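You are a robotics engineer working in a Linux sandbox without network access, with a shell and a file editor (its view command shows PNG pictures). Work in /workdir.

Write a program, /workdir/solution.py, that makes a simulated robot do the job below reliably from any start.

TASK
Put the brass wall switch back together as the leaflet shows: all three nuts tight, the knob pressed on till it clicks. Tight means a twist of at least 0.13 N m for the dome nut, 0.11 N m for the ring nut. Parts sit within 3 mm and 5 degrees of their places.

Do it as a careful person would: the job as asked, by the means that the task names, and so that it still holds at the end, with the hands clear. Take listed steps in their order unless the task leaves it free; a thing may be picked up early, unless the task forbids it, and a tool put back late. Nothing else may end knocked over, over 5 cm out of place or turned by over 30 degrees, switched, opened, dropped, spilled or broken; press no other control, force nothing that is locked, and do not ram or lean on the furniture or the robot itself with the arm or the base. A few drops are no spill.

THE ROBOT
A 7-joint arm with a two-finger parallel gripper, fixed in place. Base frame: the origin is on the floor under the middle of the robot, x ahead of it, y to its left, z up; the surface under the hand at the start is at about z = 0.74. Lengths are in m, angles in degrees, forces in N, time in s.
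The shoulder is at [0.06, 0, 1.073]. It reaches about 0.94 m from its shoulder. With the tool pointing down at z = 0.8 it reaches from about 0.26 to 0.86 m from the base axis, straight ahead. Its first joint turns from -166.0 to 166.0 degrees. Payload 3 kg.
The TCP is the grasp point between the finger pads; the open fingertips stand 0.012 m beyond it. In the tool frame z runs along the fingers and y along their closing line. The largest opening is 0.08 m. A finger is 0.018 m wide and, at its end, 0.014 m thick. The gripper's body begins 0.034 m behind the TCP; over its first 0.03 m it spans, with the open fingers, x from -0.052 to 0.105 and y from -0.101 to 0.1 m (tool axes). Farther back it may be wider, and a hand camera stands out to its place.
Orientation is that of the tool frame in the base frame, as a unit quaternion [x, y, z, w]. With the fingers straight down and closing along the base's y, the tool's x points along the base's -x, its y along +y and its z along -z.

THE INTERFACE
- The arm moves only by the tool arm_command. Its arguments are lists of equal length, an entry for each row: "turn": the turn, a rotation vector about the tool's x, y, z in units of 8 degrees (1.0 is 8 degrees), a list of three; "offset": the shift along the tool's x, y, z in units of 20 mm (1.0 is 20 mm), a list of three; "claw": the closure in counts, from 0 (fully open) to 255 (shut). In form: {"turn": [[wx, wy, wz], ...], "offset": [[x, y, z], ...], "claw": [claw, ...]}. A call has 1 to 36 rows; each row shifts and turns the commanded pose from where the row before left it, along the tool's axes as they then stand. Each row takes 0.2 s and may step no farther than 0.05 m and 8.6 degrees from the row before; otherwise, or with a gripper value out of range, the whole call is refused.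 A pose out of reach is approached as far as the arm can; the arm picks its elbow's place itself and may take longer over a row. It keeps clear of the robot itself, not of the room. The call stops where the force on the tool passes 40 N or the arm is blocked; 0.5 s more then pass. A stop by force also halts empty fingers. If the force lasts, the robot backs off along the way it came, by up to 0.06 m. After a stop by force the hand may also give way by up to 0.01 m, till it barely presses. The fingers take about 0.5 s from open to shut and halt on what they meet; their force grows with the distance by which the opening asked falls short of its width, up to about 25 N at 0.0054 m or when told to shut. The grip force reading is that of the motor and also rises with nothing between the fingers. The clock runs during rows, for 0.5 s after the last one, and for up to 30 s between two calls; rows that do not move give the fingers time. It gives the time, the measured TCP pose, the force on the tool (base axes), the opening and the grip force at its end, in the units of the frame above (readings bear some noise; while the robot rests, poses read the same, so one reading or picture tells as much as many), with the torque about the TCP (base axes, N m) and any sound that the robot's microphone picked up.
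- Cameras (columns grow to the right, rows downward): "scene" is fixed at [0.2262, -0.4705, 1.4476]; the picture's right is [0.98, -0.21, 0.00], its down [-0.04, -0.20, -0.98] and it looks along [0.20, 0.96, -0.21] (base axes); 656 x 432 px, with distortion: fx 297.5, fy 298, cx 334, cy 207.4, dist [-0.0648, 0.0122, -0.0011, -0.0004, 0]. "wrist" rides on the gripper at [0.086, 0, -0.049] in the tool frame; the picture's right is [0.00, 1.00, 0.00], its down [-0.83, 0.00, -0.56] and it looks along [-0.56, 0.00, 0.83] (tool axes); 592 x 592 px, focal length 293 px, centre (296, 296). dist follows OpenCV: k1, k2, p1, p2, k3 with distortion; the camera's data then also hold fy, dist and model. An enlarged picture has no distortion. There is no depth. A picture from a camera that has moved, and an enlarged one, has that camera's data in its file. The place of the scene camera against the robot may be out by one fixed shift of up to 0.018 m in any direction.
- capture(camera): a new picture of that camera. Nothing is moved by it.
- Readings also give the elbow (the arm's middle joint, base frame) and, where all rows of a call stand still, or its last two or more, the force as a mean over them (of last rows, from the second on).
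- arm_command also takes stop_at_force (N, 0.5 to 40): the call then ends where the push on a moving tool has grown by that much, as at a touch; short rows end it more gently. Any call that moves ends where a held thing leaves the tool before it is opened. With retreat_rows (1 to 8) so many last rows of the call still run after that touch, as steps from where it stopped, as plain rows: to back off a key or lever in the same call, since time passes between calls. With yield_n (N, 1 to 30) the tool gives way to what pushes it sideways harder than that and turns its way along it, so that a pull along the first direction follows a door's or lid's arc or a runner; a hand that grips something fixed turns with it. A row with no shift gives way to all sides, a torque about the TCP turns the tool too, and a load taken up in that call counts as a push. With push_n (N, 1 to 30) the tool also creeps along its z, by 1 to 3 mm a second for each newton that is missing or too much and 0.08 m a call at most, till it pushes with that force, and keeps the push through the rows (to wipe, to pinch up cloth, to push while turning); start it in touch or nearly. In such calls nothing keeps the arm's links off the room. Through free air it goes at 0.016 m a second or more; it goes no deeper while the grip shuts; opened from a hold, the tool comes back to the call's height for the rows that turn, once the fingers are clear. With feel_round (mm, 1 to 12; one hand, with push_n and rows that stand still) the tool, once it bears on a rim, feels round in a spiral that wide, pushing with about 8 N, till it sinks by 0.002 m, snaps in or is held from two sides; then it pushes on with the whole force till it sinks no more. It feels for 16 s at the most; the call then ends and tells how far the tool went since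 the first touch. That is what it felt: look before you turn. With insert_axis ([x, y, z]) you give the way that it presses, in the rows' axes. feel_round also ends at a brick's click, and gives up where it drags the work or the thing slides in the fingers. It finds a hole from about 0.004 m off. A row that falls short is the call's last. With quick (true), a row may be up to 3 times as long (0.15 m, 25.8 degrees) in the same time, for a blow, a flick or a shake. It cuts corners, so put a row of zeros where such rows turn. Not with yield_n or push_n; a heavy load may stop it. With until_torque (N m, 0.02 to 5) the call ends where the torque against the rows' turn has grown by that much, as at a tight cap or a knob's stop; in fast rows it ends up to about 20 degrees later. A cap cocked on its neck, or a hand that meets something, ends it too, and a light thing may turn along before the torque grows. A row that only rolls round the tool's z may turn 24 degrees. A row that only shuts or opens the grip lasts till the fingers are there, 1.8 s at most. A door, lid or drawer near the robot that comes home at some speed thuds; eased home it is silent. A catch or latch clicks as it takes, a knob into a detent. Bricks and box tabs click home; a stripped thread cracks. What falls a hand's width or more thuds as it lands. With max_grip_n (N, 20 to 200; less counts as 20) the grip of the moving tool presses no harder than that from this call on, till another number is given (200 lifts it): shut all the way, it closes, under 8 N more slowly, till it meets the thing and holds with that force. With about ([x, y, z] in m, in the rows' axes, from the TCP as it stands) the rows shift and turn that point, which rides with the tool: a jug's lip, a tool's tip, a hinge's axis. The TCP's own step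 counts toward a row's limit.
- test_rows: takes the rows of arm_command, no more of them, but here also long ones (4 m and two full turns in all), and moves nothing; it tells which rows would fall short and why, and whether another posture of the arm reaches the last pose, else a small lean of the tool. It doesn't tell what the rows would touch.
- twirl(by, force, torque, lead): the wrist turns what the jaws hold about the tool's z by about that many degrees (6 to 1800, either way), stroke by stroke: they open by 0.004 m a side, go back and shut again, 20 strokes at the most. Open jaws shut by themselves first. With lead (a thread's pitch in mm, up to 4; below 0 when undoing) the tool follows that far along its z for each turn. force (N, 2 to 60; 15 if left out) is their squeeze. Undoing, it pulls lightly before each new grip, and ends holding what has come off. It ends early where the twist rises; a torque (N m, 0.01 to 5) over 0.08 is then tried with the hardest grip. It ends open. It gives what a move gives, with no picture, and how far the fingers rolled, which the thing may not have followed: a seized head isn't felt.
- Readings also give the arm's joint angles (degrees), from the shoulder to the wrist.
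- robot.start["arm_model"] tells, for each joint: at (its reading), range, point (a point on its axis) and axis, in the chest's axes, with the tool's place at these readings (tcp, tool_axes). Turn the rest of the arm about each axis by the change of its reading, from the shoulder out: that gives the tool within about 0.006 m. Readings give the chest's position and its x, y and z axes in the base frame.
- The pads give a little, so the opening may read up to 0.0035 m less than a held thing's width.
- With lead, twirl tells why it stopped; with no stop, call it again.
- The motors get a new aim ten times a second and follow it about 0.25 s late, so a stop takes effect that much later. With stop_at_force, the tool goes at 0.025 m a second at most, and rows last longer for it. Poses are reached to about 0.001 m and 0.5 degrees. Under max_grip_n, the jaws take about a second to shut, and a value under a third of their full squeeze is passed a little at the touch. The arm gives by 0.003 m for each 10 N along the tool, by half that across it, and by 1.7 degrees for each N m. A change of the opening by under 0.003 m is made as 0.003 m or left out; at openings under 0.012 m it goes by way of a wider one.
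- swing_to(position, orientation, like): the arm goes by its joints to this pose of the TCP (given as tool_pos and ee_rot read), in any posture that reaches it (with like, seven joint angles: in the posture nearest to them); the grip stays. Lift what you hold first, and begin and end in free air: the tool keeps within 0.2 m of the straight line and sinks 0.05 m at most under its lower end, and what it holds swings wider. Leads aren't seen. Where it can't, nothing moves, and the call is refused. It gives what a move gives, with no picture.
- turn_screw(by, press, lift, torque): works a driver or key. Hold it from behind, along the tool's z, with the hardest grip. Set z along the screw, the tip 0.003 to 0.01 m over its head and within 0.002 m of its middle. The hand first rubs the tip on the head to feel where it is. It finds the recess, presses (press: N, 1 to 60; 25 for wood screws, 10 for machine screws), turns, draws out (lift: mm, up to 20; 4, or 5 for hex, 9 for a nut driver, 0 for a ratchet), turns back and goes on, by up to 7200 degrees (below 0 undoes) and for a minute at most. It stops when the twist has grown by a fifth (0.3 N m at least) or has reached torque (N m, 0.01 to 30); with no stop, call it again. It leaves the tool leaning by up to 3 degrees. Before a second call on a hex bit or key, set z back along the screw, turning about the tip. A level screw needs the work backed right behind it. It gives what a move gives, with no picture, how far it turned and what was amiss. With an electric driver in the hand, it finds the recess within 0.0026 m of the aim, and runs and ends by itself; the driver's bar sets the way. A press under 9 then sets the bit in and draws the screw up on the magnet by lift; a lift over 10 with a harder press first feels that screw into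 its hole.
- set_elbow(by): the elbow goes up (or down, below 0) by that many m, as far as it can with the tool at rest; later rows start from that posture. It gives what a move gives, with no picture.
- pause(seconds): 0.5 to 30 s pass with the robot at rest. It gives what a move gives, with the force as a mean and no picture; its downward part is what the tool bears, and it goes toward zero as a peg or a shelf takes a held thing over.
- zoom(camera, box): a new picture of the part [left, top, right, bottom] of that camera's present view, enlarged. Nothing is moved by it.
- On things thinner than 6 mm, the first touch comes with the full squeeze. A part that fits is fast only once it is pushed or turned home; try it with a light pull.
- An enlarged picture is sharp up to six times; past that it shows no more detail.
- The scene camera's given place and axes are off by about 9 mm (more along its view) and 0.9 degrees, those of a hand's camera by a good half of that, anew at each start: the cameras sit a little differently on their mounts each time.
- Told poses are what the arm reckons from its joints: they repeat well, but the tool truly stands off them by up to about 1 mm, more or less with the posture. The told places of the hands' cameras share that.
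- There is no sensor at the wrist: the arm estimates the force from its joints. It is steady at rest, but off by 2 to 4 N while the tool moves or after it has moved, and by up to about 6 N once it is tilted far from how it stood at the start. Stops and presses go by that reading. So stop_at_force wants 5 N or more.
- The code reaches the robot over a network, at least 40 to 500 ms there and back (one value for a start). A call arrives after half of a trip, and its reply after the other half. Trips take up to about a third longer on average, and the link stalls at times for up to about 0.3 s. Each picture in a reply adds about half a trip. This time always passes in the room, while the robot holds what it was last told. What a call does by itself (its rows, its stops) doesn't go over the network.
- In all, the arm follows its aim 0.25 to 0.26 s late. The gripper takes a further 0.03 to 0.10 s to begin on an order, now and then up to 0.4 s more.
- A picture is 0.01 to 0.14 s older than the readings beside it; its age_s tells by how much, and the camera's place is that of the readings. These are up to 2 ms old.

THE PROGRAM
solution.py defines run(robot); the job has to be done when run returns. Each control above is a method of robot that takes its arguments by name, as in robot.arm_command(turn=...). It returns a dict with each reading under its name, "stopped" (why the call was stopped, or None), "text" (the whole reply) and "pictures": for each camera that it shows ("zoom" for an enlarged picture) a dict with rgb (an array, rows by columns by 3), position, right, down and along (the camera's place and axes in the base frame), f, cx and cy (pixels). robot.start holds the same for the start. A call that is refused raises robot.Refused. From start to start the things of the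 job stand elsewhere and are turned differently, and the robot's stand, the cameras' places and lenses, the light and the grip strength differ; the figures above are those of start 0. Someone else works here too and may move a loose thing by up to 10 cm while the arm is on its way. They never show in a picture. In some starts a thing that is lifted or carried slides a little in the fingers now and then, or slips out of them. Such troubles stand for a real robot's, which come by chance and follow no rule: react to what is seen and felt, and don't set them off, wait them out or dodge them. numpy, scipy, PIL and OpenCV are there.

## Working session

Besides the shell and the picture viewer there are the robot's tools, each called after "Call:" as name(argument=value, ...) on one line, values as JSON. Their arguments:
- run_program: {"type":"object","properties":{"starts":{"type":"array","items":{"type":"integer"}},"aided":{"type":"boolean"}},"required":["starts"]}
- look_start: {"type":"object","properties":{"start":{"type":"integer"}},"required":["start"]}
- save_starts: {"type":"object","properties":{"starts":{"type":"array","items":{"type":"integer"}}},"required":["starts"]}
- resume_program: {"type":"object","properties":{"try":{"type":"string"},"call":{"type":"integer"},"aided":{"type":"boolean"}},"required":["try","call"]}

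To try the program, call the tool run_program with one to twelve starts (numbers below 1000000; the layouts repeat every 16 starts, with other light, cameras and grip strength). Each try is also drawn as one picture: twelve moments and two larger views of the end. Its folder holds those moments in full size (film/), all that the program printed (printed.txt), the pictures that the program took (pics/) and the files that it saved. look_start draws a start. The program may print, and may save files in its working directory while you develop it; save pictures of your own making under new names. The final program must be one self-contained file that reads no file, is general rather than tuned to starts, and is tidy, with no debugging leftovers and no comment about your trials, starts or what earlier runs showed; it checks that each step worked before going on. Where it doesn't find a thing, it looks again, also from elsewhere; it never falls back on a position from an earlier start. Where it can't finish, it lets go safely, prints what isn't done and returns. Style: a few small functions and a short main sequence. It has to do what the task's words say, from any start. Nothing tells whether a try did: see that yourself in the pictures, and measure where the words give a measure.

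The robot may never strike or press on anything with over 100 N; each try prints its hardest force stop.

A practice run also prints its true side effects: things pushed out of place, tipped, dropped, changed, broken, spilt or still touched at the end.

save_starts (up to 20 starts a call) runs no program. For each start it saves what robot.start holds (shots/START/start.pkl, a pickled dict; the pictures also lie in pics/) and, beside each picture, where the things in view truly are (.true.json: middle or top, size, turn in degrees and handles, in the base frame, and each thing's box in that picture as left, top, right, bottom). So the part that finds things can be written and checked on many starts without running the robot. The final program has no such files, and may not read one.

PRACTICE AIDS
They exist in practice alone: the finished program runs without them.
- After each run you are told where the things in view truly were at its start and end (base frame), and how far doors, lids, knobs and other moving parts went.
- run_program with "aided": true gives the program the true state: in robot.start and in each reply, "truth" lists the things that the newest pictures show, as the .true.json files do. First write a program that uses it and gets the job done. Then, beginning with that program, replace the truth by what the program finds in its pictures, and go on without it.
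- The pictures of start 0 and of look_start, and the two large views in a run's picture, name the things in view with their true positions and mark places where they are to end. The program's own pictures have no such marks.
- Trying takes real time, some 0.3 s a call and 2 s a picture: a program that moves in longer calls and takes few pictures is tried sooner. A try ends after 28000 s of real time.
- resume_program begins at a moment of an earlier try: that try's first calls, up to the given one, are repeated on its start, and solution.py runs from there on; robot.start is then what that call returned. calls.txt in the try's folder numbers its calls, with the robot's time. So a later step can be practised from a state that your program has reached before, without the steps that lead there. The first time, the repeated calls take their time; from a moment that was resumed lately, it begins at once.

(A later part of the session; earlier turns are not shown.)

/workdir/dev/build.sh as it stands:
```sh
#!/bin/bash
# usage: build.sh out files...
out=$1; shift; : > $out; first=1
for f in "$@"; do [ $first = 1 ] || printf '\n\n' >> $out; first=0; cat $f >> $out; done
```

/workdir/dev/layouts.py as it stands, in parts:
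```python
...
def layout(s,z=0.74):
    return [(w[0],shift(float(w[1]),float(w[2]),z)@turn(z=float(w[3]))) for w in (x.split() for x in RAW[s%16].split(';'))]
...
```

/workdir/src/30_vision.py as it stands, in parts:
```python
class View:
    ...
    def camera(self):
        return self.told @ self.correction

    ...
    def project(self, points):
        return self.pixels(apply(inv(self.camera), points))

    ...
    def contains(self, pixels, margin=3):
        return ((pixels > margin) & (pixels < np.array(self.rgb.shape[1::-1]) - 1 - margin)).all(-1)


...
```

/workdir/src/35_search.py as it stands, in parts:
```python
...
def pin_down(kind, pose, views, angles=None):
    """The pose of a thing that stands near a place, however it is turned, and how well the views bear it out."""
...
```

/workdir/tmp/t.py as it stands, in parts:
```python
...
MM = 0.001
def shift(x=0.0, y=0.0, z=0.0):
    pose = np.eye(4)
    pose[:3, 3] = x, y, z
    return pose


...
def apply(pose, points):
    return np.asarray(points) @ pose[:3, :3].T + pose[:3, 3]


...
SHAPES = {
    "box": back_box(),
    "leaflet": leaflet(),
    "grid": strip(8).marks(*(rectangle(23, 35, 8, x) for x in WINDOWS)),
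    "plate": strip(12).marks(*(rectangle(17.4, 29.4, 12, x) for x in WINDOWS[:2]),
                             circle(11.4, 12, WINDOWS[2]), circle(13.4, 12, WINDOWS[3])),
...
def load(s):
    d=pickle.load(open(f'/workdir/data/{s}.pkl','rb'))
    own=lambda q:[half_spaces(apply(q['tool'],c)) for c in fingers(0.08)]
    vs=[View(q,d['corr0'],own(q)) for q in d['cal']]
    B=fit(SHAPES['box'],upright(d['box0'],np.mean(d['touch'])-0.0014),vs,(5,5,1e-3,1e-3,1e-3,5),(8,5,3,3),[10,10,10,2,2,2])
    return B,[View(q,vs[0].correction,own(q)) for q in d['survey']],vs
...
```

```bash
cd /workdir && cat dev/lib1.py dev/e8.py dev/e9.py dev/e7.py && cat dev/layouts.py | head -60 && ls runs | tail -5 && ls runs/018_start0 runs/018_start0/* | head -40
```

```text
import pickle
np.set_printoptions(precision=2, suppress=True, linewidth=160)
DOWN = turn(y=180)
MOUNT = shift(0.086, 0, -0.0482); MOUNT[:3, :3] = Rotation.from_matrix(np.c_[[0, 1, 0], [-0.8268, 0, -0.5625], [-0.5625, 0, 0.8268]]).as_matrix()
ON_TABLE = (5, 5, 0.3, 0.1, 0.1, 10)
IN_HAND = (3, 0.3, 3, 0.7, 3, 0.7)

def azimuth(p): return np.degrees(np.arctan2(p[1], p[0] - 0.06))
def yaw_of(T):
    az = azimuth(T[:3, 3]); y = np.degrees(np.arctan2(T[1, 1], T[0, 1])) - 90
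    return az + 45 + wrap(y - az - 45)

class Hand:
    def __init__(s, robot, h):
        s.robot = robot; s.last = robot.start; s.aim = s.pose; s.claw = int(round(255 * (1 - s.last['grip_width'] / 0.08))); s.corr = nudge(h); s.quiet = True
    @property
    def pose(s):
        T = shift(*s.last['tool_pos']); T[:3, :3] = Rotation.from_quat(s.last['ee_rot']).as_matrix(); return T
    def path(s, goal, speed):
        a, b = yaw_of(s.aim), yaw_of(goal)
        t0, t1 = turn(z=-a) @ s.aim, turn(z=-b) @ goal
        rv = step_between(t0, t1)[3:]; d = goal[:3, 3] - s.aim[:3, 3]
        n = max(1, int(np.ceil(max(norm(d) / speed, (abs(b - a) + norm(rv)) / 8))))
        out = []
        for k in np.arange(1, n + 1) / n:
            T = turn(z=a + (b - a) * k) @ t0 @ turn(*rv * k); T[:3, 3] = s.aim[:3, 3] + d * k; out.append(T)
        return out
    def rows(s, steps, **kw):
        steps = np.array(steps, float)
        s.last = s.robot.arm_command(turn=(steps[:, 3:] / 8).tolist(), offset=(steps[:, :3] / 20).tolist(), claw=[s.claw] * len(steps), **kw)
    def move(s, goal, speed=0.04, tag=None, **kw):
        P = [s.aim] + s.path(goal, speed) + [goal]
        steps = [step_between(a, b) for a, b in zip(P, P[1:])]
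        for i in range(0, len(steps), 36):
            s.rows(steps[i:i + 36], **kw)
            if s.last['stopped']: break
        e = step_between(goal, s.pose)
        s.aim = s.pose if s.last['stopped'] or norm(e[:3]) > 4 or 'push_n' in kw else goal @ nudge(0.3 * e * (not kw))
        if tag or s.last['stopped']: s.say(tag, e)
    def say(s, tag, e=None):
        print(tag, 'z', s.last['tool_pos'][2], 'e', e, 'F', s.last['wrist_force'], 'T', s.last['torque'], 'w', s.last['grip_width'], s.last['gripper_force'], (s.last['stopped'] or '')[:60], s.last['clock'],
              {k: v for k, v in s.last.items() if not k.startswith('stopped') and k not in ('text', 'clock', 'tool_pos', 'ee_rot', 'wrist_force', 'torque', 'grip_width', 'gripper_force', 'joint angles', 'elbow', "joints allow a turn about the tool's z of", 'chest position', 'chest axes', 'truth', 'pictures', 'mean force', 'arm_model')})
    def grip(s, w, tag=None, **kw):
        s.claw = int(round(255 * (1 - w / 0.08))); s.rows([[0] * 6], **kw)
        if tag: s.say(tag)
    def look(s, points):
        cam = inv(s.pose @ MOUNT @ s.corr); q = apply(cam, points); u = 296 + 292.6 * q[:, :2] / q[:, 2:]
        half = np.clip(np.ptp(u, axis=0).max() / 2 + 15, 50, 296); c = np.clip((u.min(0) + u.max(0)) / 2, half, 592 - half)
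        pic = s.robot.zoom(camera='wrist', box=[int(round(v)) for v in (*(c - half), *(c + half))])['pictures']['zoom']
        v = View(pic, s.corr); v.tool = v.told @ inv(MOUNT); w = s.last['grip_width']
        for side in (1, -1):
            for pts in ([(x, w / 2 + y, z) for x in (-.0095, .0095) for y in (0, .0145) for z in (.012, -.008)],
                        [(x, w / 2 + y, z) for x in (-.011, .011) for y, z in ((.007, -.008), (.016, -.004), (.017, -.025), (.027, -.022))]):
                v.blockers.append(half_spaces(apply(v.tool, np.array(pts) * [1, side, 1])))
        return v
    def draw(s, v, items, name):
        im = v.rgb.copy()
        for shape, T in items:
            for u in contour(shape, T, v, 6)[1]: cv2.circle(im, tuple((u * 16).astype(int)), 14, (0, 255, 0), -1, cv2.LINE_AA, 4)
        cv2.imwrite(name + '.png', im[..., ::-1])

def lift(h, z):
    if h.aim[2, 3] < z - 0.002: h.move(shift(z=z - h.aim[2, 3]) @ h.aim)
def travel(h, goal, z=0.88):
    lift(h, z); h.move(shift(z=max(0, z - goal[2, 3])) @ goal); h.move(goal)
def best_tool(T, height):
    c = [T @ shift(z=height) @ turn(z=k) @ DOWN for k in (0, 180)]
    return min(c, key=lambda t: abs(yaw_of(t) - azimuth(t[:3, 3]) - 20))
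def pick(h, name, T, height, width, tool=None, gap=0.012):
    S = SHAPES[name]; G = inv(T) @ (best_tool(T, height) if tool is None else tool)
    h.grip(min(0.08, width + gap))
    travel(h, T @ G @ shift(0.0 if name in ('grid', 'plate') else -0.04, 0, -0.14 if name in ('grid', 'plate') else -0.09))
    v = h.look(apply(T, S.corners)); T1 = fit(S, T, [v], ON_TABLE if name not in ('dome', 'ring', 'knob') else (5, 5, .3, .1, .1, .01), (20, 12, 8, 5, 3, 2) if name not in ('grid', 'plate') else (4, 3, 2))
    print(name, 'seen', step_between(T, T1), support(S, T1, v)); h.draw(v, [(S, T1)], name + '_seen')
    T = shift(*T1[:2, 3], T[2, 3]) @ turn(z=heading(T1))
    h.move(T @ G @ shift(z=-0.06)); h.move(T @ G @ shift(z=-0.02)); h.move(T @ G, 0.003, 'down', stop_at_force=8)
    h.grip(0, 'grip'); G = inv(T) @ h.pose; G[1, 3] = 0
    lift(h, 0.87); h.say('lifted')
    return inv(G)
def held(h, name, H, tag):
    S = SHAPES[name]; v = h.look(apply(h.pose @ H, S.corners))
    T = fit(S, v.tool @ H, [v], IN_HAND if name not in ('dome', 'ring', 'knob') else (3, .3, 3, .7, 1, .01), (12, 8, 5, 3, 2)); H1 = inv(v.tool) @ T
    print(name, 'held', step_between(H, H1), support(S, T, v), H1[:3, 3] * 1000); h.draw(v, [(S, T)], name + '_' + tag)
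    return H1
def seat(B, x, z, H, psi=90):
    c = [B @ shift(x * MM, 0, z * MM) @ turn(z=k) @ inv(H) for k in (0, 180)]
    return min(c, key=lambda t: abs(yaw_of(t) - azimuth(t[:3, 3]) - psi))
H0 = [-0.27, -4.40, 8.70, 0.209, 0.269, -0.40]; Z = 0.7391
B = shift(0.4873, 0.4321, Z) @ turn(z=-45.1)
def at(x, y, yaw): return shift(x, y, Z) @ turn(z=yaw)
def run(robot):
    h = Hand(robot, H0)
    def st(tag, name='ring nut'):
        t = [t for t in h.last.get('truth', []) if t['name'] == name][-1:]
        print(tag, 'yaw %.1f' % yaw_of(h.pose), (inv(B) @ h.pose)[:3, 3] * 1000, 'F', h.last['wrist_force'], 'T', h.last['torque'][2], h.last['grip_width'], (h.last['stopped'] or '')[:50], [(x['yaw'], x['foot_top_z'], x['tilt']) for x in t], h.last['clock'], round(time.time() - t0))
    import time; t0 = time.time()
    lift(h, 0.9)
    T = at(.5958, .3485, 0)
    H = pick(h, 'ring', T, 0.014, 0.018, tool=T @ shift(z=0.014) @ turn(z=45) @ DOWN)
    H = held(h, 'ring', H, 'h0')
    H = shift(*H[:3, 3]) @ inv(DOWN)
    az = azimuth(B[:3, 3])
    goal = B @ shift(0.0155, 0, 0.069); goal = shift(*goal[:3, 3]) @ turn(z=az + 185) @ inv(H)
    travel(h, shift(z=0.018) @ goal, 0.89)
    h.move(shift(z=0.003) @ goal, 0.003, 'near')
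    held(h, 'ring', H, 'h1')
    h.move(shift(z=-0.005) @ goal, 0.0007, 'touch', stop_at_force=5)
    print('nut bottom', (inv(B) @ h.pose @ H)[:3, 3] * 1000); st('touch')
    held(h, 'ring', H, 'h2')
    C = (B @ shift(0.0155, 0, 0.0815))[:3, 3]
    h.rows([[0, 0, 0.1, 0, 0, 23.5]] * 12); st('first')
    h.aim = h.pose
    for k in range(7):
        h.grip(0.024)
        h.move(shift(*C) @ turn(z=yaw_of(h.aim)) @ DOWN) if k == 0 else None
        h.rows([[0, 0, 0, 0, 0, -23.5]] * 12); st('back')
        if k in (0, 3, 6):
            v = h.look(apply(B @ shift(0.0155, 0, 0.062), SHAPES['ring'].corners * 1.6))
        h.grip(0)
        h.rows([[0, 0, 0, 0, 0, 23.5]] * 12); st('turn')
    h.grip(0.024); st('open')
def run(robot):
    import time; t0 = time.time()
    h = Hand(robot, H0)
    def st(tag, name='ring nut'):
        t = [t for t in h.last.get('truth', []) if t['name'] == name][-1:]
        print(tag, 'yaw %.0f' % yaw_of(h.pose), (inv(B) @ h.pose)[:3, 3] * 1000, 'F', h.last['wrist_force'], 'T', h.last['torque'][2], h.last['grip_width'], (h.last['stopped'] or '')[:50], [(x['yaw'], x['foot_top_z'][0], x['tilt']) for x in t], h.last['clock'], round(time.time() - t0))
    lift(h, 0.9)
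    T = at(.5958, .3485, 0)
    H = pick(h, 'ring', T, 0.0155, 0.018, tool=T @ shift(z=0.0155) @ turn(z=135) @ DOWN)
    H = held(h, 'ring', H, 'h0')
    H = shift(*H[:3, 3]) @ inv(DOWN)
    C = (B @ shift(0.0155, 0, 0))[:3, 3]
    def tool(z, yaw): return shift(C[0], C[1], Z + z * MM) @ turn(z=yaw) @ DOWN
    y0 = 134.9
    goal = shift(C[0], C[1], Z + 0.069) @ turn(z=y0 + 30) @ inv(H)
    travel(h, shift(z=0.018) @ goal, 0.89)
    h.move(shift(z=0.004) @ goal, 0.003, 'near')
    held(h, 'ring', H, 'h1')
    h.move(shift(z=-0.005) @ goal, 0.0007, 'touch', stop_at_force=5)
    print('nut bottom', (inv(B) @ h.pose @ H)[:3, 3] * 1000); st('touch')
    held(h, 'ring', H, 'h2')
    h.rows([[0, 0, 0.05, 0, 0, 20]] * 3); st('first')
    h.aim = h.pose
    zt = 80
    for k in range(12):
        h.grip(0.0235)
        h.move(tool(zt, y0 + 30)); st('back')
        if k in (0, 5, 11):
            v = h.look(apply(B @ shift(0.0155, 0, 0.062), SHAPES['ring'].corners * 1.6))
        h.grip(0)
        h.rows([[0, 0, 0.05, 0, 0, 20]] * 3); st('turn'); h.aim = tool(zt, y0 - 30)
    h.grip(0.0235); st('open')
    print(list(h.last))
def run(robot):
    h = Hand(robot, H0); h.claw = 166
    def st(tag, n=4):
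        T = [h.last['torque'][2]]
        for i in range(n):
            h.last = robot.pause(seconds=0.5); T.append(h.last['torque'][2])
        t = [t for t in h.last.get('truth', []) if t['name'] == 'dome nut'][-1:]
        print(tag, 'yaw %.2f' % yaw_of(h.pose), 'z', h.last['tool_pos'][2], 'F', h.last['wrist_force'], 'T', T, '%.3f' % np.mean(T[1:]), h.last['grip_width'], h.last['stopped'], [(x['yaw'], x['centre'][2]) for x in t], [k for k in h.last if 'sound' in k or 'hear' in k])
    P = h.pose[:3, 3]
    h.move(shift(*P) @ turn(z=-25) @ DOWN); h.move(shift(P[0], P[1], 0.8153) @ turn(z=-25) @ DOWN)
    st('free', 8)
    h.grip(0); st('grip')
    for i in range(6):
        h.rows([[0,0,0,0,0,1]]*2); st('turn2')
    for i in range(3):
        h.rows([[0,0,0,0,0,2]]*4); st('turn8')
    h.grip(0.026); st('open', 8)
    h.look(apply(B @ shift(0.076, 0, 0.062), SHAPES['dome'].corners * 1.6))
    h.rows([[0,0,0,0,0,-8]]*4); st('back')
    h.grip(0); st('grip')
    for i in range(3):
        h.rows([[0,0,0,0,0,2]]*4); st('turn8')
    h.grip(0.026); st('open', 8)
import pickle,re
RAW={
0:"grid .227 .677 51;rocker .3 .531 118;rocker .308 .387 -137;dimmer .551 .47 -57;lamp .38 .591 115;plate .719 .221 36;dome .365 .44 0;dome .279 .448 0;ring .596 .348 0;knob .566 .188 0;leaflet .642 .591 -45",
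1:"grid .33 .497 -133;rocker .422 .698 -70;rocker .476 .41 -60;dimmer .406 .316 -149;lamp .657 .251 23;plate .854 .21 26;dome .353 .356 0;dome .807 .324 0;ring .685 .348 0;knob .547 .325 0;leaflet .727 .6 -45",
2:"grid .276 .772 152;rocker .277 .452 127;rocker .304 .517 -91;dimmer .369 .363 -129;lamp .482 .282 84;plate .665 .206 70;dome .599 .377 0;dome .564 .541 0;ring .656 .421 0;knob .425 .422 0;leaflet .605 .687 -45",
3:"grid .784 .164 48;rocker .7 .31 138;rocker .658 .062 -123;dimmer .569 .091 97;lamp .675 -.241 -153;plate .832 -.247 -87;dome .549 0 0;dome .631 -.17 0;ring .852 .024 0;knob .674 -.087 0;leaflet .989 -.04 -90",
4:"grid .397 .627 137;rocker .196 .535 -61;rocker .51 .159 9;dimmer .351 .35 -141;lamp .579 .465 70;plate .601 .178 138;dome .456 .19 0;dome .66 .277 0;ring .521 .3 0;knob .836 .161 0;leaflet .692 .565 -45",
5:"grid .449 .706 -59;rocker .375 .616 -22;rocker .382 .404 154;dimmer .614 .555 -43;lamp .48 .452 148;plate .841 .273 -15;dome .557 .62 0;dome .706 .374 0;ring .765 .385 0;knob .76 .451 0;leaflet .763 .635 -45",
6:"grid .397 .656 -75;rocker .197 .636 96;rocker .461 .375 111;dimmer .53 .565 137;lamp .41 .426 62;plate .715 .312 48;dome .626 .448 0;dome .71 .193 0;ring .342 .46 0;knob .592 .329 0;leaflet .692 .635 -45",
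7:"grid .216 .585 -64;rocker .393 .462 49;rocker .476 .309 93;dimmer .464 .391 144;lamp .672 .416 36;plate .718 .237 -38;dome .577 .266 0;dome .403 .317 0;ring .467 .244 0;knob .55 .552 0;leaflet .638 .683 -44",
8:"grid .4 .754 -84;rocker .313 .64 -8;rocker .39 .493 27;dimmer .465 .444 6;lamp .51 .598 -58;plate .758 .278 -101;dome .681 .519 0;dome .471 .368 0;ring .577 .352 0;knob .558 .277 0;leaflet .763 .636 -45",
9:"grid .395 .668 27;rocker .221 .666 124;rocker .41 .394 163;dimmer .267 .539 48;lamp .455 .589 9;plate .7 .143 -41;dome .562 .525 0;dome .543 .316 0;ring .411 .292 0;knob .785 .327 0;leaflet .727 .6 -45",
10:"grid .479 .631 -49;rocker .465 .458 -158;rocker .35 .461 86;dimmer .74 .425 9;lamp .416 .409 -144;plate .867 .192 137;dome .634 .274 0;dome .752 .274 0;ring .545 .392 0;knob .697 .233 0;leaflet .798 .6 -45",
11:"grid .411 .687 37;rocker .531 .684 -105;rocker .488 .529 -55;dimmer .636 .609 -151;lamp .244 .684 26;plate .84 .355 118;dome .45 .592 0;dome .754 .237 0;ring .564 .343 0;knob .451 .45 0;leaflet .763 .706 -45",
12:"grid .231 .68 37;rocker .341 .575 -63;rocker .294 .36 -161;dimmer .405 .387 112;lamp .562 .282 -60;plate .756 .284 174;dome .575 .103 0;dome .334 .482 0;ring .376 .46 0;knob .545 .15 0;leaflet .588 .621 -43",
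13:"grid .264 .753 131;rocker .425 .599 106;rocker .465 .19 32;dimmer .168 .536 -179;lamp .394 .374 -24;plate .642 .231 134;dome .441 .348 0;dome .531 .122 0;ring .428 .249 0;knob .547 .376 0;leaflet .621 .627 -44",
14:"grid .419 .706 142;rocker .264 .62 67;rocker .387 .548 44;dimmer .442 .473 104;lamp .613 .217 -40;plate .726 .33 122;dome .558 .361 0;dome .563 .28 0;ring .48 .41 0;knob .465 .334 0;leaflet .707 .678 -47",
15:"grid .317 .642 -18;rocker .412 .771 160;rocker .455 .414 180;dimmer .66 .526 141;lamp .596 .222 -14;plate .717 .345 62;dome .606 .407 0;dome .401 .517 0;ring .54 .294 0;knob .473 .495 0;leaflet .692 .706 -45"}
def layout(s,z=0.74):
    return [(w[0],shift(float(w[1]),float(w[2]),z)@turn(z=float(w[3]))) for w in (x.split() for x in RAW[s%16].split(';'))]
def load(s):
    d=pickle.load(open(f'/workdir/data/{s}.pkl','rb'))
    own=lambda q:[half_spaces(apply(q['tool'],c)) for c in fingers(0.08)]
    vs=[View(q,d['corr0'],own(q)) for q in d['cal']]
    B=fit(SHAPES['box'],upright(d['box0'],np.mean(d['touch'])-0.0014),vs,(5,5,1e-3,1e-3,1e-3,5),(8,5,3,3),[10,10,10,2,2,2])
    return B,[View(q,vs[0].correction,own(q)) for q in d['survey']],vs
np.set_printoptions(precision=2,suppress=True,linewidth=170)
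016_start8
016_start9
017_start14
017_start15
018_start0
runs/018_start0/calls.txt
runs/018_start0/film.png
runs/018_start0/printed.txt
runs/018_start0/solution.py

runs/018_start0:
calls.txt
film
film.png
pics
printed.txt
solution.py

runs/018_start0/film:
00_0s.png
01_8s.png
02_15s.png
03_20s.png
04_25s.png
05_31s.png
06_31s.png
07_38s.png
08_44s.png
09_50s.png
10_56s.png
11_60s.png

runs/018_start0/pics:
000_scene.json
000_scene.png
000_wrist.json
000_wrist.png
035_zoom.json
035_zoom.png
038_zoom.json
038_zoom.png
042_zoom.json
042_zoom.png
```

View /workdir/start0/pics/000_wrist.png

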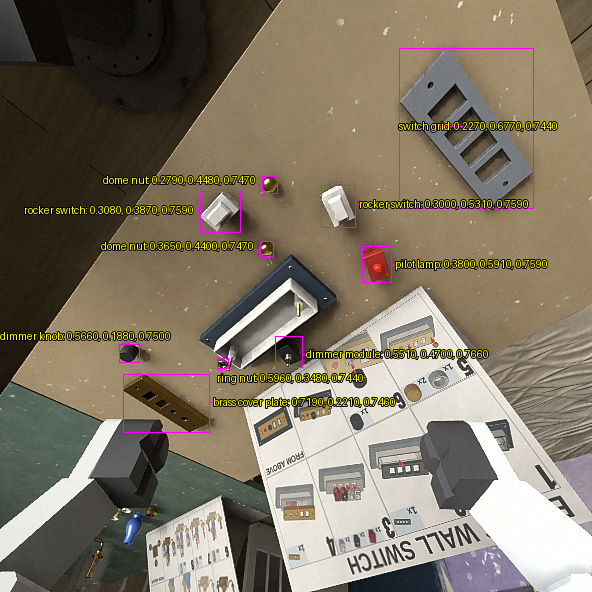

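View /workdir/start0/pics/000_scene.png

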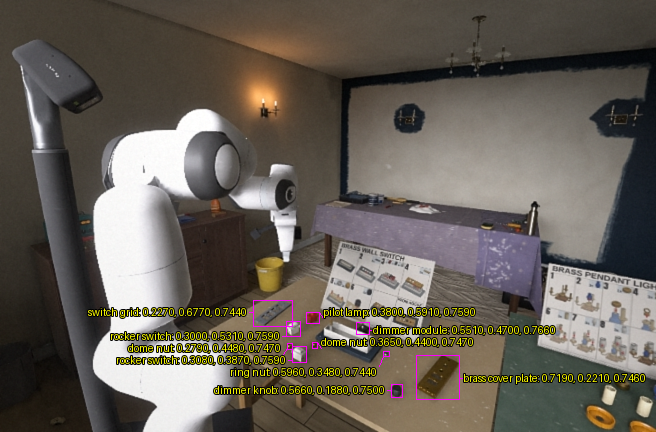

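```bash
cd /workdir && ls runs; for r in runs/00[5-9]* runs/01[0-3]*; do echo "== $r"; grep -i -n "twirl" $r/calls.txt | head -3 | cut -c1-200; done; cat dev/e6.py; cat dev/e5.py
```

```text
002_start1
003_start0
004_start0
005_start0
006_start0
007_start0
008_start0
009_start0
010_start0
011_start0
012_start0
013_start0
014_start0
015_start0
015_start11
016_start1
016_start10
016_start12
016_start13
016_start2
016_start3
016_start4
016_start5
016_start6
016_start7
016_start8
016_start9
017_start14
017_start15
018_start0
== runs/005_start0
== runs/006_start0
== runs/007_start0
== runs/008_start0
== runs/009_start0
132:132 200.2 s twirl
134:134 225.4 s twirl
136:136 250.6 s twirl
== runs/010_start0
132:132 200.2 s twirl
134:134 225.4 s twirl
136:136 250.6 s twirl
== runs/011_start0
132:132 200.2 s twirl
134:134 225.4 s twirl
136:136 250.6 s twirl
== runs/012_start0
132:132 200.2 s twirl
134:134 225.4 s twirl
136:136 250.6 s twirl
== runs/013_start0
132:132 200.2 s twirl
134:134 225.4 s twirl
136:136 250.6 s twirl
def run(robot):
    h = Hand(robot, H0)
    H = pick(h, 'plate', at(.7186, .2212, 35.39), 0.0145, 0.058, gap=0.02)
    H = held(h, 'plate', H, 'h0')
    goal = B @ shift(z=0.051) @ inv(H)
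    print(yaw_of(goal) - azimuth(goal[:3, 3]))
    travel(h, shift(z=0.040) @ goal, 0.89)
    H = held(h, 'plate', H, 'h1'); goal = B @ shift(z=0.051) @ inv(H)
    h.move(shift(z=0.024) @ goal, 0.005, tag='near')
    h.move(shift(z=0.005) @ goal, 0.001, 'in', stop_at_force=7)
    h.move(shift(z=-0.003) @ goal, 0.001, 'home', stop_at_force=7)
    h.grip(0.07); lift(h, 0.90)
    H = pick(h, 'dome', at(.2787, .448, 0), 0.0145, 0.018)
    H = held(h, 'dome', H, 'h0')
    H0_ = H.copy(); H = shift(*H[:3, 3]) @ inv(DOWN)
    goal = seat(B, 76, 70, H)
    travel(h, shift(z=0.008) @ goal, 0.89)
    held(h, 'dome', H, 'h1')
    h.move(shift(z=-0.007) @ goal, 0.0007, 'touch', stop_at_force=5)
    print('nut bottom', (inv(B) @ h.pose @ H)[:3, 3] * 1000)
    held(h, 'dome', H, 'h2')
def run(robot):
    h = Hand(robot, H0)
    H = pick(h, 'grid', at(.2265, .6772, 50.55), 0.0135, 0.058, gap=0.02)
    H = held(h, 'grid', H, 'h0')
    goal = seat(B, 0, 42, H)
    travel(h, shift(z=0.034) @ goal); h.say('hover', step_between(shift(z=0.034) @ goal, h.pose))
    H = held(h, 'grid', H, 'h1'); goal = seat(B, 0, 42, H)
    h.move(shift(z=0.031) @ goal, tag='near')
    h.move(shift(z=0.022) @ goal, 0.001, 'in', stop_at_force=7)
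    h.move(shift(z=-0.002) @ goal, 0.002, 'home', stop_at_force=7)
    h.grip(0.07); lift(h, 0.90)
    for i, (name, T, x) in enumerate([('rocker', at(.3079, .387, -136.8), -46.5), ('rocker', at(.300, .531, 118), -15.5), ('lamp', at(.380, .5915, 114.5), 46.5), ('dimmer', at(.5505, .470, -56.85), 15.5)]):
        H = pick(h, name, T, 0.0215 + 0.012, 0.042, gap=0.008)
        H = held(h, name, H, 'h0')
        goal = seat(B, x, 30, H)
        travel(h, shift(z=0.03) @ goal, 0.89)
        H = held(h, name, H, 'h1'); goal = seat(B, x, 30, H)
        h.move(shift(z=0.023) @ goal, tag='near')
        h.move(shift(z=0.015) @ goal, 0.001, 'in', stop_at_force=7)
        h.move(shift(z=-0.003) @ goal, 0.002, 'home', stop_at_force=7)
        h.grip(0.05); lift(h, 0.90)
    v = h.look(apply(B, SHAPES['box'].corners))
```

```bash
cd /workdir && ls tmp | head -80; python - <<'E'
import pickle
d=pickle.load(open('data/0.pkl','rb'))
print(d.keys(), len(d['survey']), d['survey'][0].keys())
E
```

```text
a.png
allw.png
b.png
boxes.pkl
c.png
g2.py
g3.py
hand.png
leaf.py
m.png
m0.png
m1.png
m2.png
m3.png
montage.py
ms.png
o1
o2
rows.pkl
s0.pkl
t.py
tri.py
dict_keys(['survey', 'cal', 'box0', 'corr0', 'touch']) 7 dict_keys(['rgb', 'position', 'right', 'down', 'along', 'f', 'cx', 'cy', 'tool'])
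```

```bash
cd /workdir && cat runs/009_start0/printed.txt | cut -c1-700 | tail -20; echo; for r in 010 011 012 013 014; do echo == $r; tail -30 runs/${r}_start0/printed.txt | cut -c1-260; done
```

```text
wrist_force: [-0.8, -1.6, -0.2]
mean force: [-0.4, -1.36, -0.4]
torque: [0.23, -0.06, -0.07]
grip_width: 0.0281
gripper_force: 0.1
joint angles: [51.4, 33.1, -13.4, 112.9, 12.9, 35.5, 74.6]
elbow: [0.2239, 0.1758, 1.2941]
chest position: [0.0002, 0.0001, 1.0729]
chest axes: [[1.0, 0.0, 0.0], [0.0, 1.0, 0.0], [0.0, 0.0, 1.0]]
fingers rolled: 360.0
strokes: 3
[{'name': 'dome nut', 'centre': [0.365, 0.44, 0.747], 'size': [0.018, 0.018, 0.015], 'yaw': 166.0, 'tilt': 0, 'foot_top_z': [0.74, 0.755]}, {'name': 'dome nut', 'centre': [0.541, 0.378, 0.815], 'size': [0.018, 0.018, 0.015], 'yaw': 172.0, 'tilt': 0, 'foot_top_z': [0.807, 0.822]}]
twirl z 0.8205 e None F [-0.5, -0.7, 1.7] T [0.02, -0.15, -0.03] w 0.0281 0.0  225.4 {'fingers rolled': 360.0, 'strokes': 3}
[48.1, 32.6, -10.0, 113.2, 9.8, 34.9, 76.7] -45.13430131079741

[{'name': 'dome nut', 'centre': [0.365, 0.44, 0.747], 'size': [0.018, 0.018, 0.015], 'yaw': 166.0, 'tilt': 0, 'foot_top_z': [0.74, 0.755]}, {'name': 'dome nut', 'centre': [0.541, 0.378, 0.814], 'size': [0.018, 0.018, 0.015], 'yaw': 171.0, 'tilt': 0, 'foot_top_z': [0.807, 0.821]}]
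twirl z 0.8201 e None F [0.9, -1.4, -0.6] T [0.02, -0.01, -0.02] w 0.0281 0.1  250.6 {'fingers rolled': 360.0, 'strokes': 3}
[48.3, 32.7, -10.2, 113.2, 9.7, 34.9, 76.7] -45.028265813011586

[{'name': 'dome nut', 'centre': [0.365, 0.44, 0.747], 'size': [0.018, 0.018, 0.015], 'yaw': 166.0, 'tilt': 0, 'foot_top_z': [0.74, 0.755]}, {'name': 'dome nut', 'centre': [0.541, 0.378, 0.813], 'size': [0.018, 0.018, 0.015], 'yaw': 171.0, 'tilt': 0, 'foot_top_z': [0.806, 0.821]}]

== 010
twirl z 0.8209 e None F [-0.3, -2.3, 1.0] T [0.25, -0.02, -0.03] w 0.0279 0.1  316.3 {'fingers rolled': 1130.0, 'strokes': 7}
[60.2, 34.7, -22.4, 112.5, 21.6, 36.9, 118.9] -94.94339820791325
.4, 112.5, 21.6, 36.9, 118.9]
elbow: [0.2079, 0.1948, 1.2891]
chest position: [0.0002, 0.0001, 1.0729]
chest axes: [[1.0, 0.0, 0.0], [0.0, 1.0, 0.0], [0.0, 0.0, 1.0]]
fingers rolled: 1130.0
strokes: 7
[{'name': 'dome nut', 'centre': [0.541, 0.378, 0.811], 'size': [0.018, 0.018, 0.015], 'yaw': 171.0, 'tilt': 0, 'foot_top_z': [0.803, 0.818]}]
twirl z 0.8211 e None F [-1.5, -1.9, 0.8] T [0.16, -0.22, -0.02] w 0.0277 0.0 the twist at the wrist rose to the torque asked for 359.0 {'fingers rolled': 236.0, 'strokes': 5}
[33.6, 32.0, 4.6, 113.7, -4.2, 33.9, 10.9] 30.018277049491772
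]
chest position: [0.0002, 0.0001, 1.0729]
chest axes: [[1.0, 0.0, 0.0], [0.0, 1.0, 0.0], [0.0, 0.0, 1.0]]
fingers rolled: 236.0
strokes: 5
stopped: the twist at the wrist rose to the torque asked for
[{'name': 'dome nut', 'centre': [0.541, 0.378, 0.811], 'size': [0.018, 0.018, 0.015], 'yaw': 172.0, 'tilt': 0, 'foot_top_z': [0.803, 0.818]}]
== 011
free yaw 26.24 z 0.8211 F [-0.3, 0.2, 1.3] T [0.03, -0.02, -0.03] 0.0277 0.1 None [(172.0, 0.811)] []
free yaw 22.01 z 0.8211 F [0.4, -0.4, 0.2] T [-0.01, -0.05, -0.1] 0.0277 0.0 None [(172.0, 0.811)] []
free back yaw 26.24 z 0.8212 F [-1.3, -1.8, 0.4] T [0.23, -0.24, 0.02] 0.0277 0.1 None [(172.0, 0.811)] []
free yaw 22.01 z 0.8211 F [-0.1, -0.6, 0.6] T [0.12, -0.03, -0.01] 0.0277 0.0 None [(172.0, 0.811)] []
grip yaw 22.15 z 0.8212 F [-0.1, -1.8, 0.9] T [0.16, 0.04, 0.06] 0.0168 24.7 None [(172.0, 0.811)] []
turn yaw 21.68 z 0.8212 F [-0.2, -0.7, 0.5] T [0.09, -0.02, 0.11] 0.0168 25.1 None [(172.0, 0.811)] []
turn yaw 20.87 z 0.8212 F [0.6, -0.5, 1.3] T [0.08, 0.07, 0.2] 0.0168 24.9 None [(172.0, 0.811)] []
turn yaw 20.40 z 0.8212 F [0.5, -1.2, 0.6] T [0.26, 0.07, 0.17] 0.0168 24.9 None [(172.0, 0.811)] []
turn yaw 19.58 z 0.8212 F [0.3, -1.3, 0.4] T [0.2, 0.09, 0.14] 0.0168 24.6 None [(172.0, 0.811)] []
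turn yaw 19.11 z 0.8212 F [0.1, -1.3, 0.8] T [0.17, 0.04, 0.12] 0.0168 24.8 None [(172.0, 0.811)] []
turn yaw 18.06 z 0.8211 F [-0.8, -2.4, 1.3] T [0.33, -0.15, 0.17] 0.0168 25.2 None [(171.0, 0.811)] []
turn6 yaw 12.29 z 0.8211 F [-0.7, -2.5, 0.3] T [0.28, -0.08, 0.04] 0.0168 24.6 None [(168.0, 0.811)] []
turn6 yaw 6.19 z 0.8211 F [0.8, -0.8, 0.2] T [0.02, -0.15, 0.06] 0.0168 25.4 None [(168.0, 0.811)] []
turn6 yaw 0.23 z 0.8211 F [-0.1, -1.9, -0.5] T [0.31, -0.06, 0.08] 0.0168 24.9 None [(168.0, 0.811)] []
open yaw -0.11 z 0.8212 F [0.0, -1.8, -0.8] T [0.31, -0.13, 0.02] 0.0277 0.1 None [(168.0, 0.811)] []
grip yaw -0.11 z 0.8211 F [0.1, -1.6, -0.8] T [0.17, -0.15, 0.03] 0.0168 24.6 None [(168.0, 0.811)] []
until yaw -19.92 z 0.8212 F [-0.3, -0.6, 0.0] T [0.1, -0.2, 0.07] 0.0168 25.3 None [(168.0, 0.811)] []
clock: 380.6
tool_pos: [0.5417, 0.3778, 0.8212]
ee_rot: [0.173, 0.985, 0.002, 0.003]
wrist_force: [-0.3, -0.6, 0.0]
torque: [0.1, -0.2, 0.07]
grip_width: 0.0168
gripper_force: 25.3
joint angles: [43.0, 32.1, -4.8, 113.6, 4.4, 34.1, 55.1]
elbow: [0.2381, 0.1571, 1.2969]
joints allow a turn about the tool's z of: [90.0, -300.0]
chest position: [0.0002, 0.0001, 1.0729]
chest axes: [[1.0, 0.0, 0.0], [0.0, 1.0, 0.0], [0.0, 0.0, 1.0]]
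open yaw -19.92 z 0.8211 F [-0.7, -1.0, 0.0] T [0.11, -0.17, -0.08] 0.0277 0.0 None [(168.0, 0.811)] []
== 012
free yaw -24.96 z 0.8158 F [-1.6, -2.2, 1.6] T [-0.08, -0.08, -0.08, -0.06, -0.06, -0.07, -0.06, -0.05, -0.09] -0.069 0.0277 None [(172.0, 0.811)] []
grip yaw -24.96 z 0.8158 F [-1.6, -2.5, 0.0] T [-0.09, -0.06, -0.02, -0.08, -0.11] -0.068 0.0172 None [(173.0, 0.811)] []
turn2 yaw -26.71 z 0.8158 F [-0.7, -0.1, 1.0] T [0.0, -0.01, -0.09, -0.08, -0.04] -0.055 0.0172 None [(173.0, 0.811)] []
turn2 yaw -28.82 z 0.8158 F [-1.3, -2.4, 0.5] T [0.02, -0.03, 0.01, -0.06, -0.1] -0.045 0.017 None [(172.0, 0.811)] []
turn2 yaw -30.96 z 0.8158 F [0.5, -0.6, 0.0] T [-0.03, -0.15, -0.1, -0.13, -0.13] -0.128 0.017 None [(172.0, 0.811)] []
turn2 yaw -32.77 z 0.8158 F [-2.0, -2.2, 0.0] T [-0.13, -0.17, -0.15, -0.18, -0.19] -0.172 0.017 None [(172.0, 0.811)] []
turn2 yaw -34.91 z 0.8158 F [-0.5, -0.3, 0.4] T [-0.08, -0.13, -0.18, -0.12, -0.14] -0.143 0.017 None [(172.0, 0.811)] []
turn2 yaw -36.72 z 0.8158 F [0.2, -0.4, 0.0] T [0.01, -0.05, -0.07, -0.06, -0.06] -0.060 0.017 None [(172.0, 0.811)] []
turn8 yaw -44.67 z 0.8158 F [-0.2, -1.6, -0.5] T [0.07, 0.02, 0.01, 0.0, 0.03] 0.015 0.017 None [(168.0, 0.811)] []
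turn8 yaw -52.98 z 0.8158 F [5.1, -0.2, 1.9] T [0.05, -0.01, -0.04, -0.06, -0.04] -0.037 0.017 None [(165.0, 0.811)] []
turn8 yaw -61.02 z 0.8158 F [-1.8, -0.7, 2.1] T [0.11, 0.02, 0.0, -0.03, -0.03] -0.010 0.0172 None [(165.0, 0.811)] []
open yaw -61.02 z 0.8158 F [-0.4, -0.2, 0.7] T [-0.04, -0.04, -0.03, -0.03, -0.02, -0.01, -0.01, -0.04, -0.03] -0.026 0.0262 None [(165.0, 0.811)] []
back yaw -28.85 z 0.8158 F [-0.2, -0.8, -1.6] T [0.03, 0.02, 0.03, 0.02, 0.0] 0.018 0.0262 None [(165.0, 0.811)] []
grip yaw -28.85 z 0.8158 F [0.1, -0.8, -1.5] T [0.01, 0.0, 0.07, 0.02, 0.02] 0.028 0.0172 None [(165.0, 0.811)] []
turn8 yaw -36.98 z 0.8158 F [0.4, -0.4, -0.8] T [-0.02, -0.05, -0.07, -0.06, -0.04] -0.055 0.017 None [(165.0, 0.811)] []
turn8 yaw -45.03 z 0.8158 F [-0.8, -3.4, 1.4] T [0.11, 0.07, 0.02, 0.01, -0.01] 0.023 0.017 None [(165.0, 0.811)] []
turn8 yaw -52.87 z 0.8158 F [4.2, -1.3, -0.4] T [0.01, -0.01, -0.04, -0.05, -0.03] -0.033 0.017 None [(165.0, 0.811)] []
open yaw -52.87 z 0.8158 F [1.2, -2.2, -0.4] T [-0.08, -0.06, -0.07, -0.07, -0.07, -0.08, -0.04, -0.09, -0.08] -0.070 0.026 None [(165.0, 0.811)] []
== 013
ring seen [-0.03  0.35  0.3   0.01 -0.   -0.  ] 0.5911006331443787
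down z 0.7808 e [ -2.67   0.51 -27.7   -2.19  -0.41  -0.54] F [1.3, -1.2, -0.4] T [0.28, 0.02, -0.07] w 0.0309 0.1 stopped in row 4: the force on the tool changed by as much a 368.1 {}
grip z 0.7808 e None F [1.5, -1.7, 0.2] T [0.22, 0.09, -0.15] w 0.0 19.8  369.1 {}
lifted z 0.8696 e None F [0.0, -2.2, 0.4] T [0.32, -0.03, -0.09] w 0.0 19.8  370.5 {}
ring held [-0.06 -0.01 -0.2  -0.02 -0.01 -0.  ] 0.04828489571809769 [ 1.04 -0.75 41.9 ]
near z 0.8522 e [ 0.01 -0.08  0.8  -0.1  -0.05 -0.25] F [-1.1, -0.3, -0.7] T [0.15, -0.3, -0.03] w 0.0 19.3  380.2 {}
ring held [-0.41 -0.05  1.16  0.02 -0.26  0.  ] 0.16031207144260406 [ 1.45 -0.8  40.74]
touch z 0.8452 e [ 0.1  -0.28 -0.2  -0.1  -0.05 -0.25] F [-0.6, -2.4, 0.8] T [0.2, -0.26, 0.0] w 0.0 19.4  383.7 {}
nut bottom [15.28  0.04 64.2 ]
touch yaw 230.6 [ 16.05  -0.89 106.1 ] F [-0.6, -2.4, 0.8] T 0.0 0.0  [(-143.0, [0.74, 0.748], 0)] 383.7 27
ring held [-0.85 -0.09  1.    0.12 -0.1   0.  ] 0.0951019674539566 [ 1.89 -0.84 40.9 ]
first yaw -52.1 [ 15.77  -1.03 105.2 ] F [-0.6, -1.7, -0.8] T 0.07 0.0  [(-143.0, [0.74, 0.748], 0)] 386.9 30
back yaw 230.7 [15.84  0.73 82.1 ] F [2.3, -1.3, 0.1] T -0.15 0.0239  [(-143.0, [0.74, 0.748], 0)] 391.9 37
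turn yaw -52.0 [16.76 -0.75 82.3 ] F [-3.9, -3.3, 3.6] T 0.07 0.005  [(-143.0, [0.74, 0.748], 0)] 396.2 52
back yaw 230.6 [16.76  0.24 82.2 ] F [-1.3, -0.8, 2.6] T 0.0 0.0239  [(-143.0, [0.74, 0.748], 0)] 400.8 60
turn yaw -52.3 [16.41 -0.68 82.2 ] F [-1.5, -3.7, 2.7] T -0.05 0.005  [(-143.0, [0.74, 0.748], 0)] 404.8 72
back yaw 6.8 [15.7   1.02 82.5 ] F [0.9, -0.3, -0.4] T -0.14 0.0239 stopped in row 4: the force on the tool passed its [(-143.0, [0.74, 0.748], 0)] 407.6 76
turn yaw 243.3 [16.05 -0.61 84.2 ] F [-6.5, -9.0, 5.1] T -0.09 0.005  [(-143.0, [0.74, 0.748], 0)] 411.2 86
back yaw 165.8 [15.84  1.72 82.7 ] F [-0.1, -0.6, 1.5] T 0.01 0.0241  [(-143.0, [0.74, 0.748], 0)] 415.8 92
turn yaw 243.1 [14.99  0.03 82.4 ] F [-5.9, -4.7, 2.0] T -0.1 0.0053  [(-143.0, [0.74, 0.748], 0)] 420.0 106
back yaw 165.8 [16.4  1.3 82.4] F [1.5, -0.2, -0.2] T -0.01 0.0241  [(-143.0, [0.74, 0.748], 0)] 424.5 113
turn yaw 243.2 [15.13  0.17 82.4 ] F [-6.2, -3.3, 1.5] T -0.11 0.0053  [(-143.0, [0.74, 0.748], 0)] 428.5 125
back yaw 166.0 [16.12  1.58 82.9 ] F [-1.4, -2.3, -0.5] T 0.03 0.0241  [(-143.0, [0.74, 0.748], 0)] 433.0 130
turn yaw 243.1 [15.34  0.1  83.  ] F [-4.6, -4.5, 3.6] T -0.1 0.005  [(-143.0, [0.74, 0.748], 0)] 437.2 144
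back yaw 165.9 [15.77  1.23 82.4 ] F [0.4, -0.9, 0.7] T -0.07 0.0241  [(-143.0, [0.74, 0.748], 0)] 441.7 152
turn yaw 243.2 [15.2  0.1 82.4] F [-6.1, -4.9, 1.1] T -0.05 0.0053  [(-143.0, [0.74, 0.748], 0)] 446.2 167
open yaw 243.0 [14.99  0.03 82.4 ] F [0.1, -1.3, 0.4] T -0.11 0.0241  [(-143.0, [0.74, 0.748], 0)] 447.6 170
== 014
nut bottom [15.63  0.04 72.6 ]
touch yaw 165 [15.41  0.17 91.  ] F [0.2, -1.4, 1.8] T -0.06 0.017 stopped in row 5: the force on the tool changed by [(-113.0, 0.812, 0)] 380.9 28
ring held [ 0.24 -0.   -0.09  0.04 -0.47 -0.  ] 0.8390321731567383 [-0.2   0.18 18.49]
first yaw 105 [15.49  0.1  90.9 ] F [-0.9, -3.2, -0.1] T -0.11 0.017  [(-173.0, 0.812, 1)] 382.3 33
back yaw 165 [15.77 -0.18 79.3 ] F [-0.6, -0.1, 0.5] T -0.03 0.0231  [(-173.0, 0.812, 0)] 385.8 36
turn yaw 105 [15.77 -0.61 79.2 ] F [-0.8, -3.6, 1.0] T -0.07 0.0174  [(127.0, 0.812, 0)] 388.3 42
back yaw 165 [15.63  0.66 78.3 ] F [-0.8, -2.1, -1.9] T 0.1 0.0235  [(127.0, 0.811, 0)] 392.0 45
turn yaw 105 [16.19 -0.61 78.2 ] F [-2.3, -4.1, 0.3] T -0.06 0.0172  [(69.0, 0.811, 1)] 394.2 50
back yaw 165 [15.63  0.24 78.5 ] F [-0.4, -1.0, -1.1] T -0.09 0.0233  [(69.0, 0.811, 0)] 398.1 54
turn yaw 104 [15.91 -0.47 78.2 ] F [-3.5, -4.9, 2.5] T -0.05 0.0172  [(9.0, 0.811, 1)] 400.3 59
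back yaw 165 [16.05  0.1  78.1 ] F [-0.7, -1.4, 0.3] T -0.13 0.0233  [(9.0, 0.811, 0)] 404.1 63
turn yaw 105 [15.91 -0.89 77.9 ] F [-1.6, -3.7, 1.1] T -0.02 0.0174  [(-52.0, 0.811, 0)] 406.4 67
back yaw 165 [15.98  0.31 77.7 ] F [1.0, -1.7, 0.4] T -0.04 0.0233  [(-52.0, 0.811, 0)] 409.9 70
turn yaw 104 [15.77 -0.75 77.5 ] F [-1.7, -3.1, 1.2] T -0.1 0.0174  [(-112.0, 0.811, 0)] 412.3 75
back yaw 165 [15.84  0.45 77.7 ] F [-0.7, -0.6, -0.1] T -0.02 0.0233  [(-112.0, 0.81, 0)] 415.8 78
turn yaw 105 [15.84 -0.54 77.6 ] F [-3.3, -4.0, 1.4] T 0.04 0.0174  [(-172.0, 0.81, 0)] 418.3 83
back yaw 165 [15.63  0.38 77.5 ] F [-1.5, -0.9, 0.2] T 0.1 0.0233  [(-172.0, 0.81, 0)] 421.7 86
turn yaw 105 [15.84 -0.54 77.8 ] F [-0.2, -4.2, 0.8] T 0.04 0.0174  [(129.0, 0.81, 0)] 424.0 92
back yaw 165 [15.91  0.66 76.8 ] F [-0.2, -0.4, -0.8] T -0.06 0.0233  [(129.0, 0.81, 0)] 427.7 96
turn yaw 105 [16.55 -0.68 76.6 ] F [-1.0, -3.2, -0.2] T 0.07 0.0172  [(71.0, 0.81, 1)] 429.9 102
back yaw 165 [15.55  0.88 76.8 ] F [-0.8, -0.9, -1.4] T -0.07 0.0233  [(71.0, 0.81, 0)] 433.8 109
turn yaw 105 [16.9  -0.75 76.8 ] F [-2.5, -6.1, -0.2] T 0.04 0.0172  [(13.0, 0.81, 1)] 436.0 116
back yaw 165 [15.41  0.45 76.7 ] F [0.5, -2.4, 0.9] T -0.1 0.0233  [(13.0, 0.809, 0)] 439.9 124
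turn yaw 105 [16.26 -0.25 76.6 ] F [-2.7, -4.1, 0.9] T -0.04 0.0172  [(-47.0, 0.809, 0)] 442.1 134
back yaw 165 [15.27  0.73 76.8 ] F [-3.0, -1.3, 2.6] T -0.15 0.0233  [(-47.0, 0.809, 0)] 445.6 144
turn yaw 105 [15.98 -0.25 76.6 ] F [-1.8, -3.7, 2.9] T -0.11 0.0172  [(-106.0, 0.809, 1)] 447.8 155
back yaw 165 [15.13  0.31 76.7 ] F [-2.3, -0.3, 2.5] T -0.06 0.0233  [(-106.0, 0.809, 0)] 451.6 167
turn yaw 105 [16.05 -0.18 76.6 ] F [-1.0, -2.4, 4.5] T -0.11 0.0174  [(-166.0, 0.809, 0)] 454.2 178
open yaw 105 [15.98 -0.25 76.6 ] F [1.1, -1.7, 0.8] T -0.16 0.0233  [(-166.0, 0.809, 0)] 455.9 183
['stopped', 'text', 'clock', 'tool_pos', 'ee_rot', 'wrist_force', 'mean force', 'torque', 'grip_width', 'gripper_force', 'joint angles', 'elbow', "joints allow a turn about the tool's z of", 'chest position', 'chest axes', 'truth', 'pictures']
```

```bash
cd /workdir && dev/build.sh tmp/lib.py src/[0-9]* && cat > dev/t9.py <<'E'
exec(open('/workdir/tmp/lib.py').read())
def log(*a): pass
exec(open('/workdir/dev/layouts.py').read())
ims=[]
for s in range(16):
    d=pickle.load(open(f'/workdir/data/{s}.pkl','rb'))
    pose=[p for k,p in layout(s) if k=='leaflet'][0]
    B,vs,_=load(s)
    L=pin_down('leaflet',B@shift(y=0.135),vs,np.arange(-4,4.1,0.8))[0]
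    face=MM*np.array([[-210,138,264],[210,138,264],[210,0,1],[-210,0,1]])
    best=max(vs,key=lambda v:v.contains(v.project(apply(L,SHAPES['leaflet'].points))).sum()*(v.camera[:3,2]@L[:3,1]>0.3))
    H=cv2.getPerspectiveTransform(best.project(apply(L,face)).astype(np.float32),np.float32([[0,0],[480,0],[480,340],[0,340]]))
    ims.append(cv2.warpPerspective(best.rgb,H,(480,340)))
cv2.imwrite('tmp/a.png',np.vstack([np.hstack(ims[i:i+4]) for i in range(0,16,4)])[...,::-1])
E
python dev/t9.py
```

```text
(no output)
```

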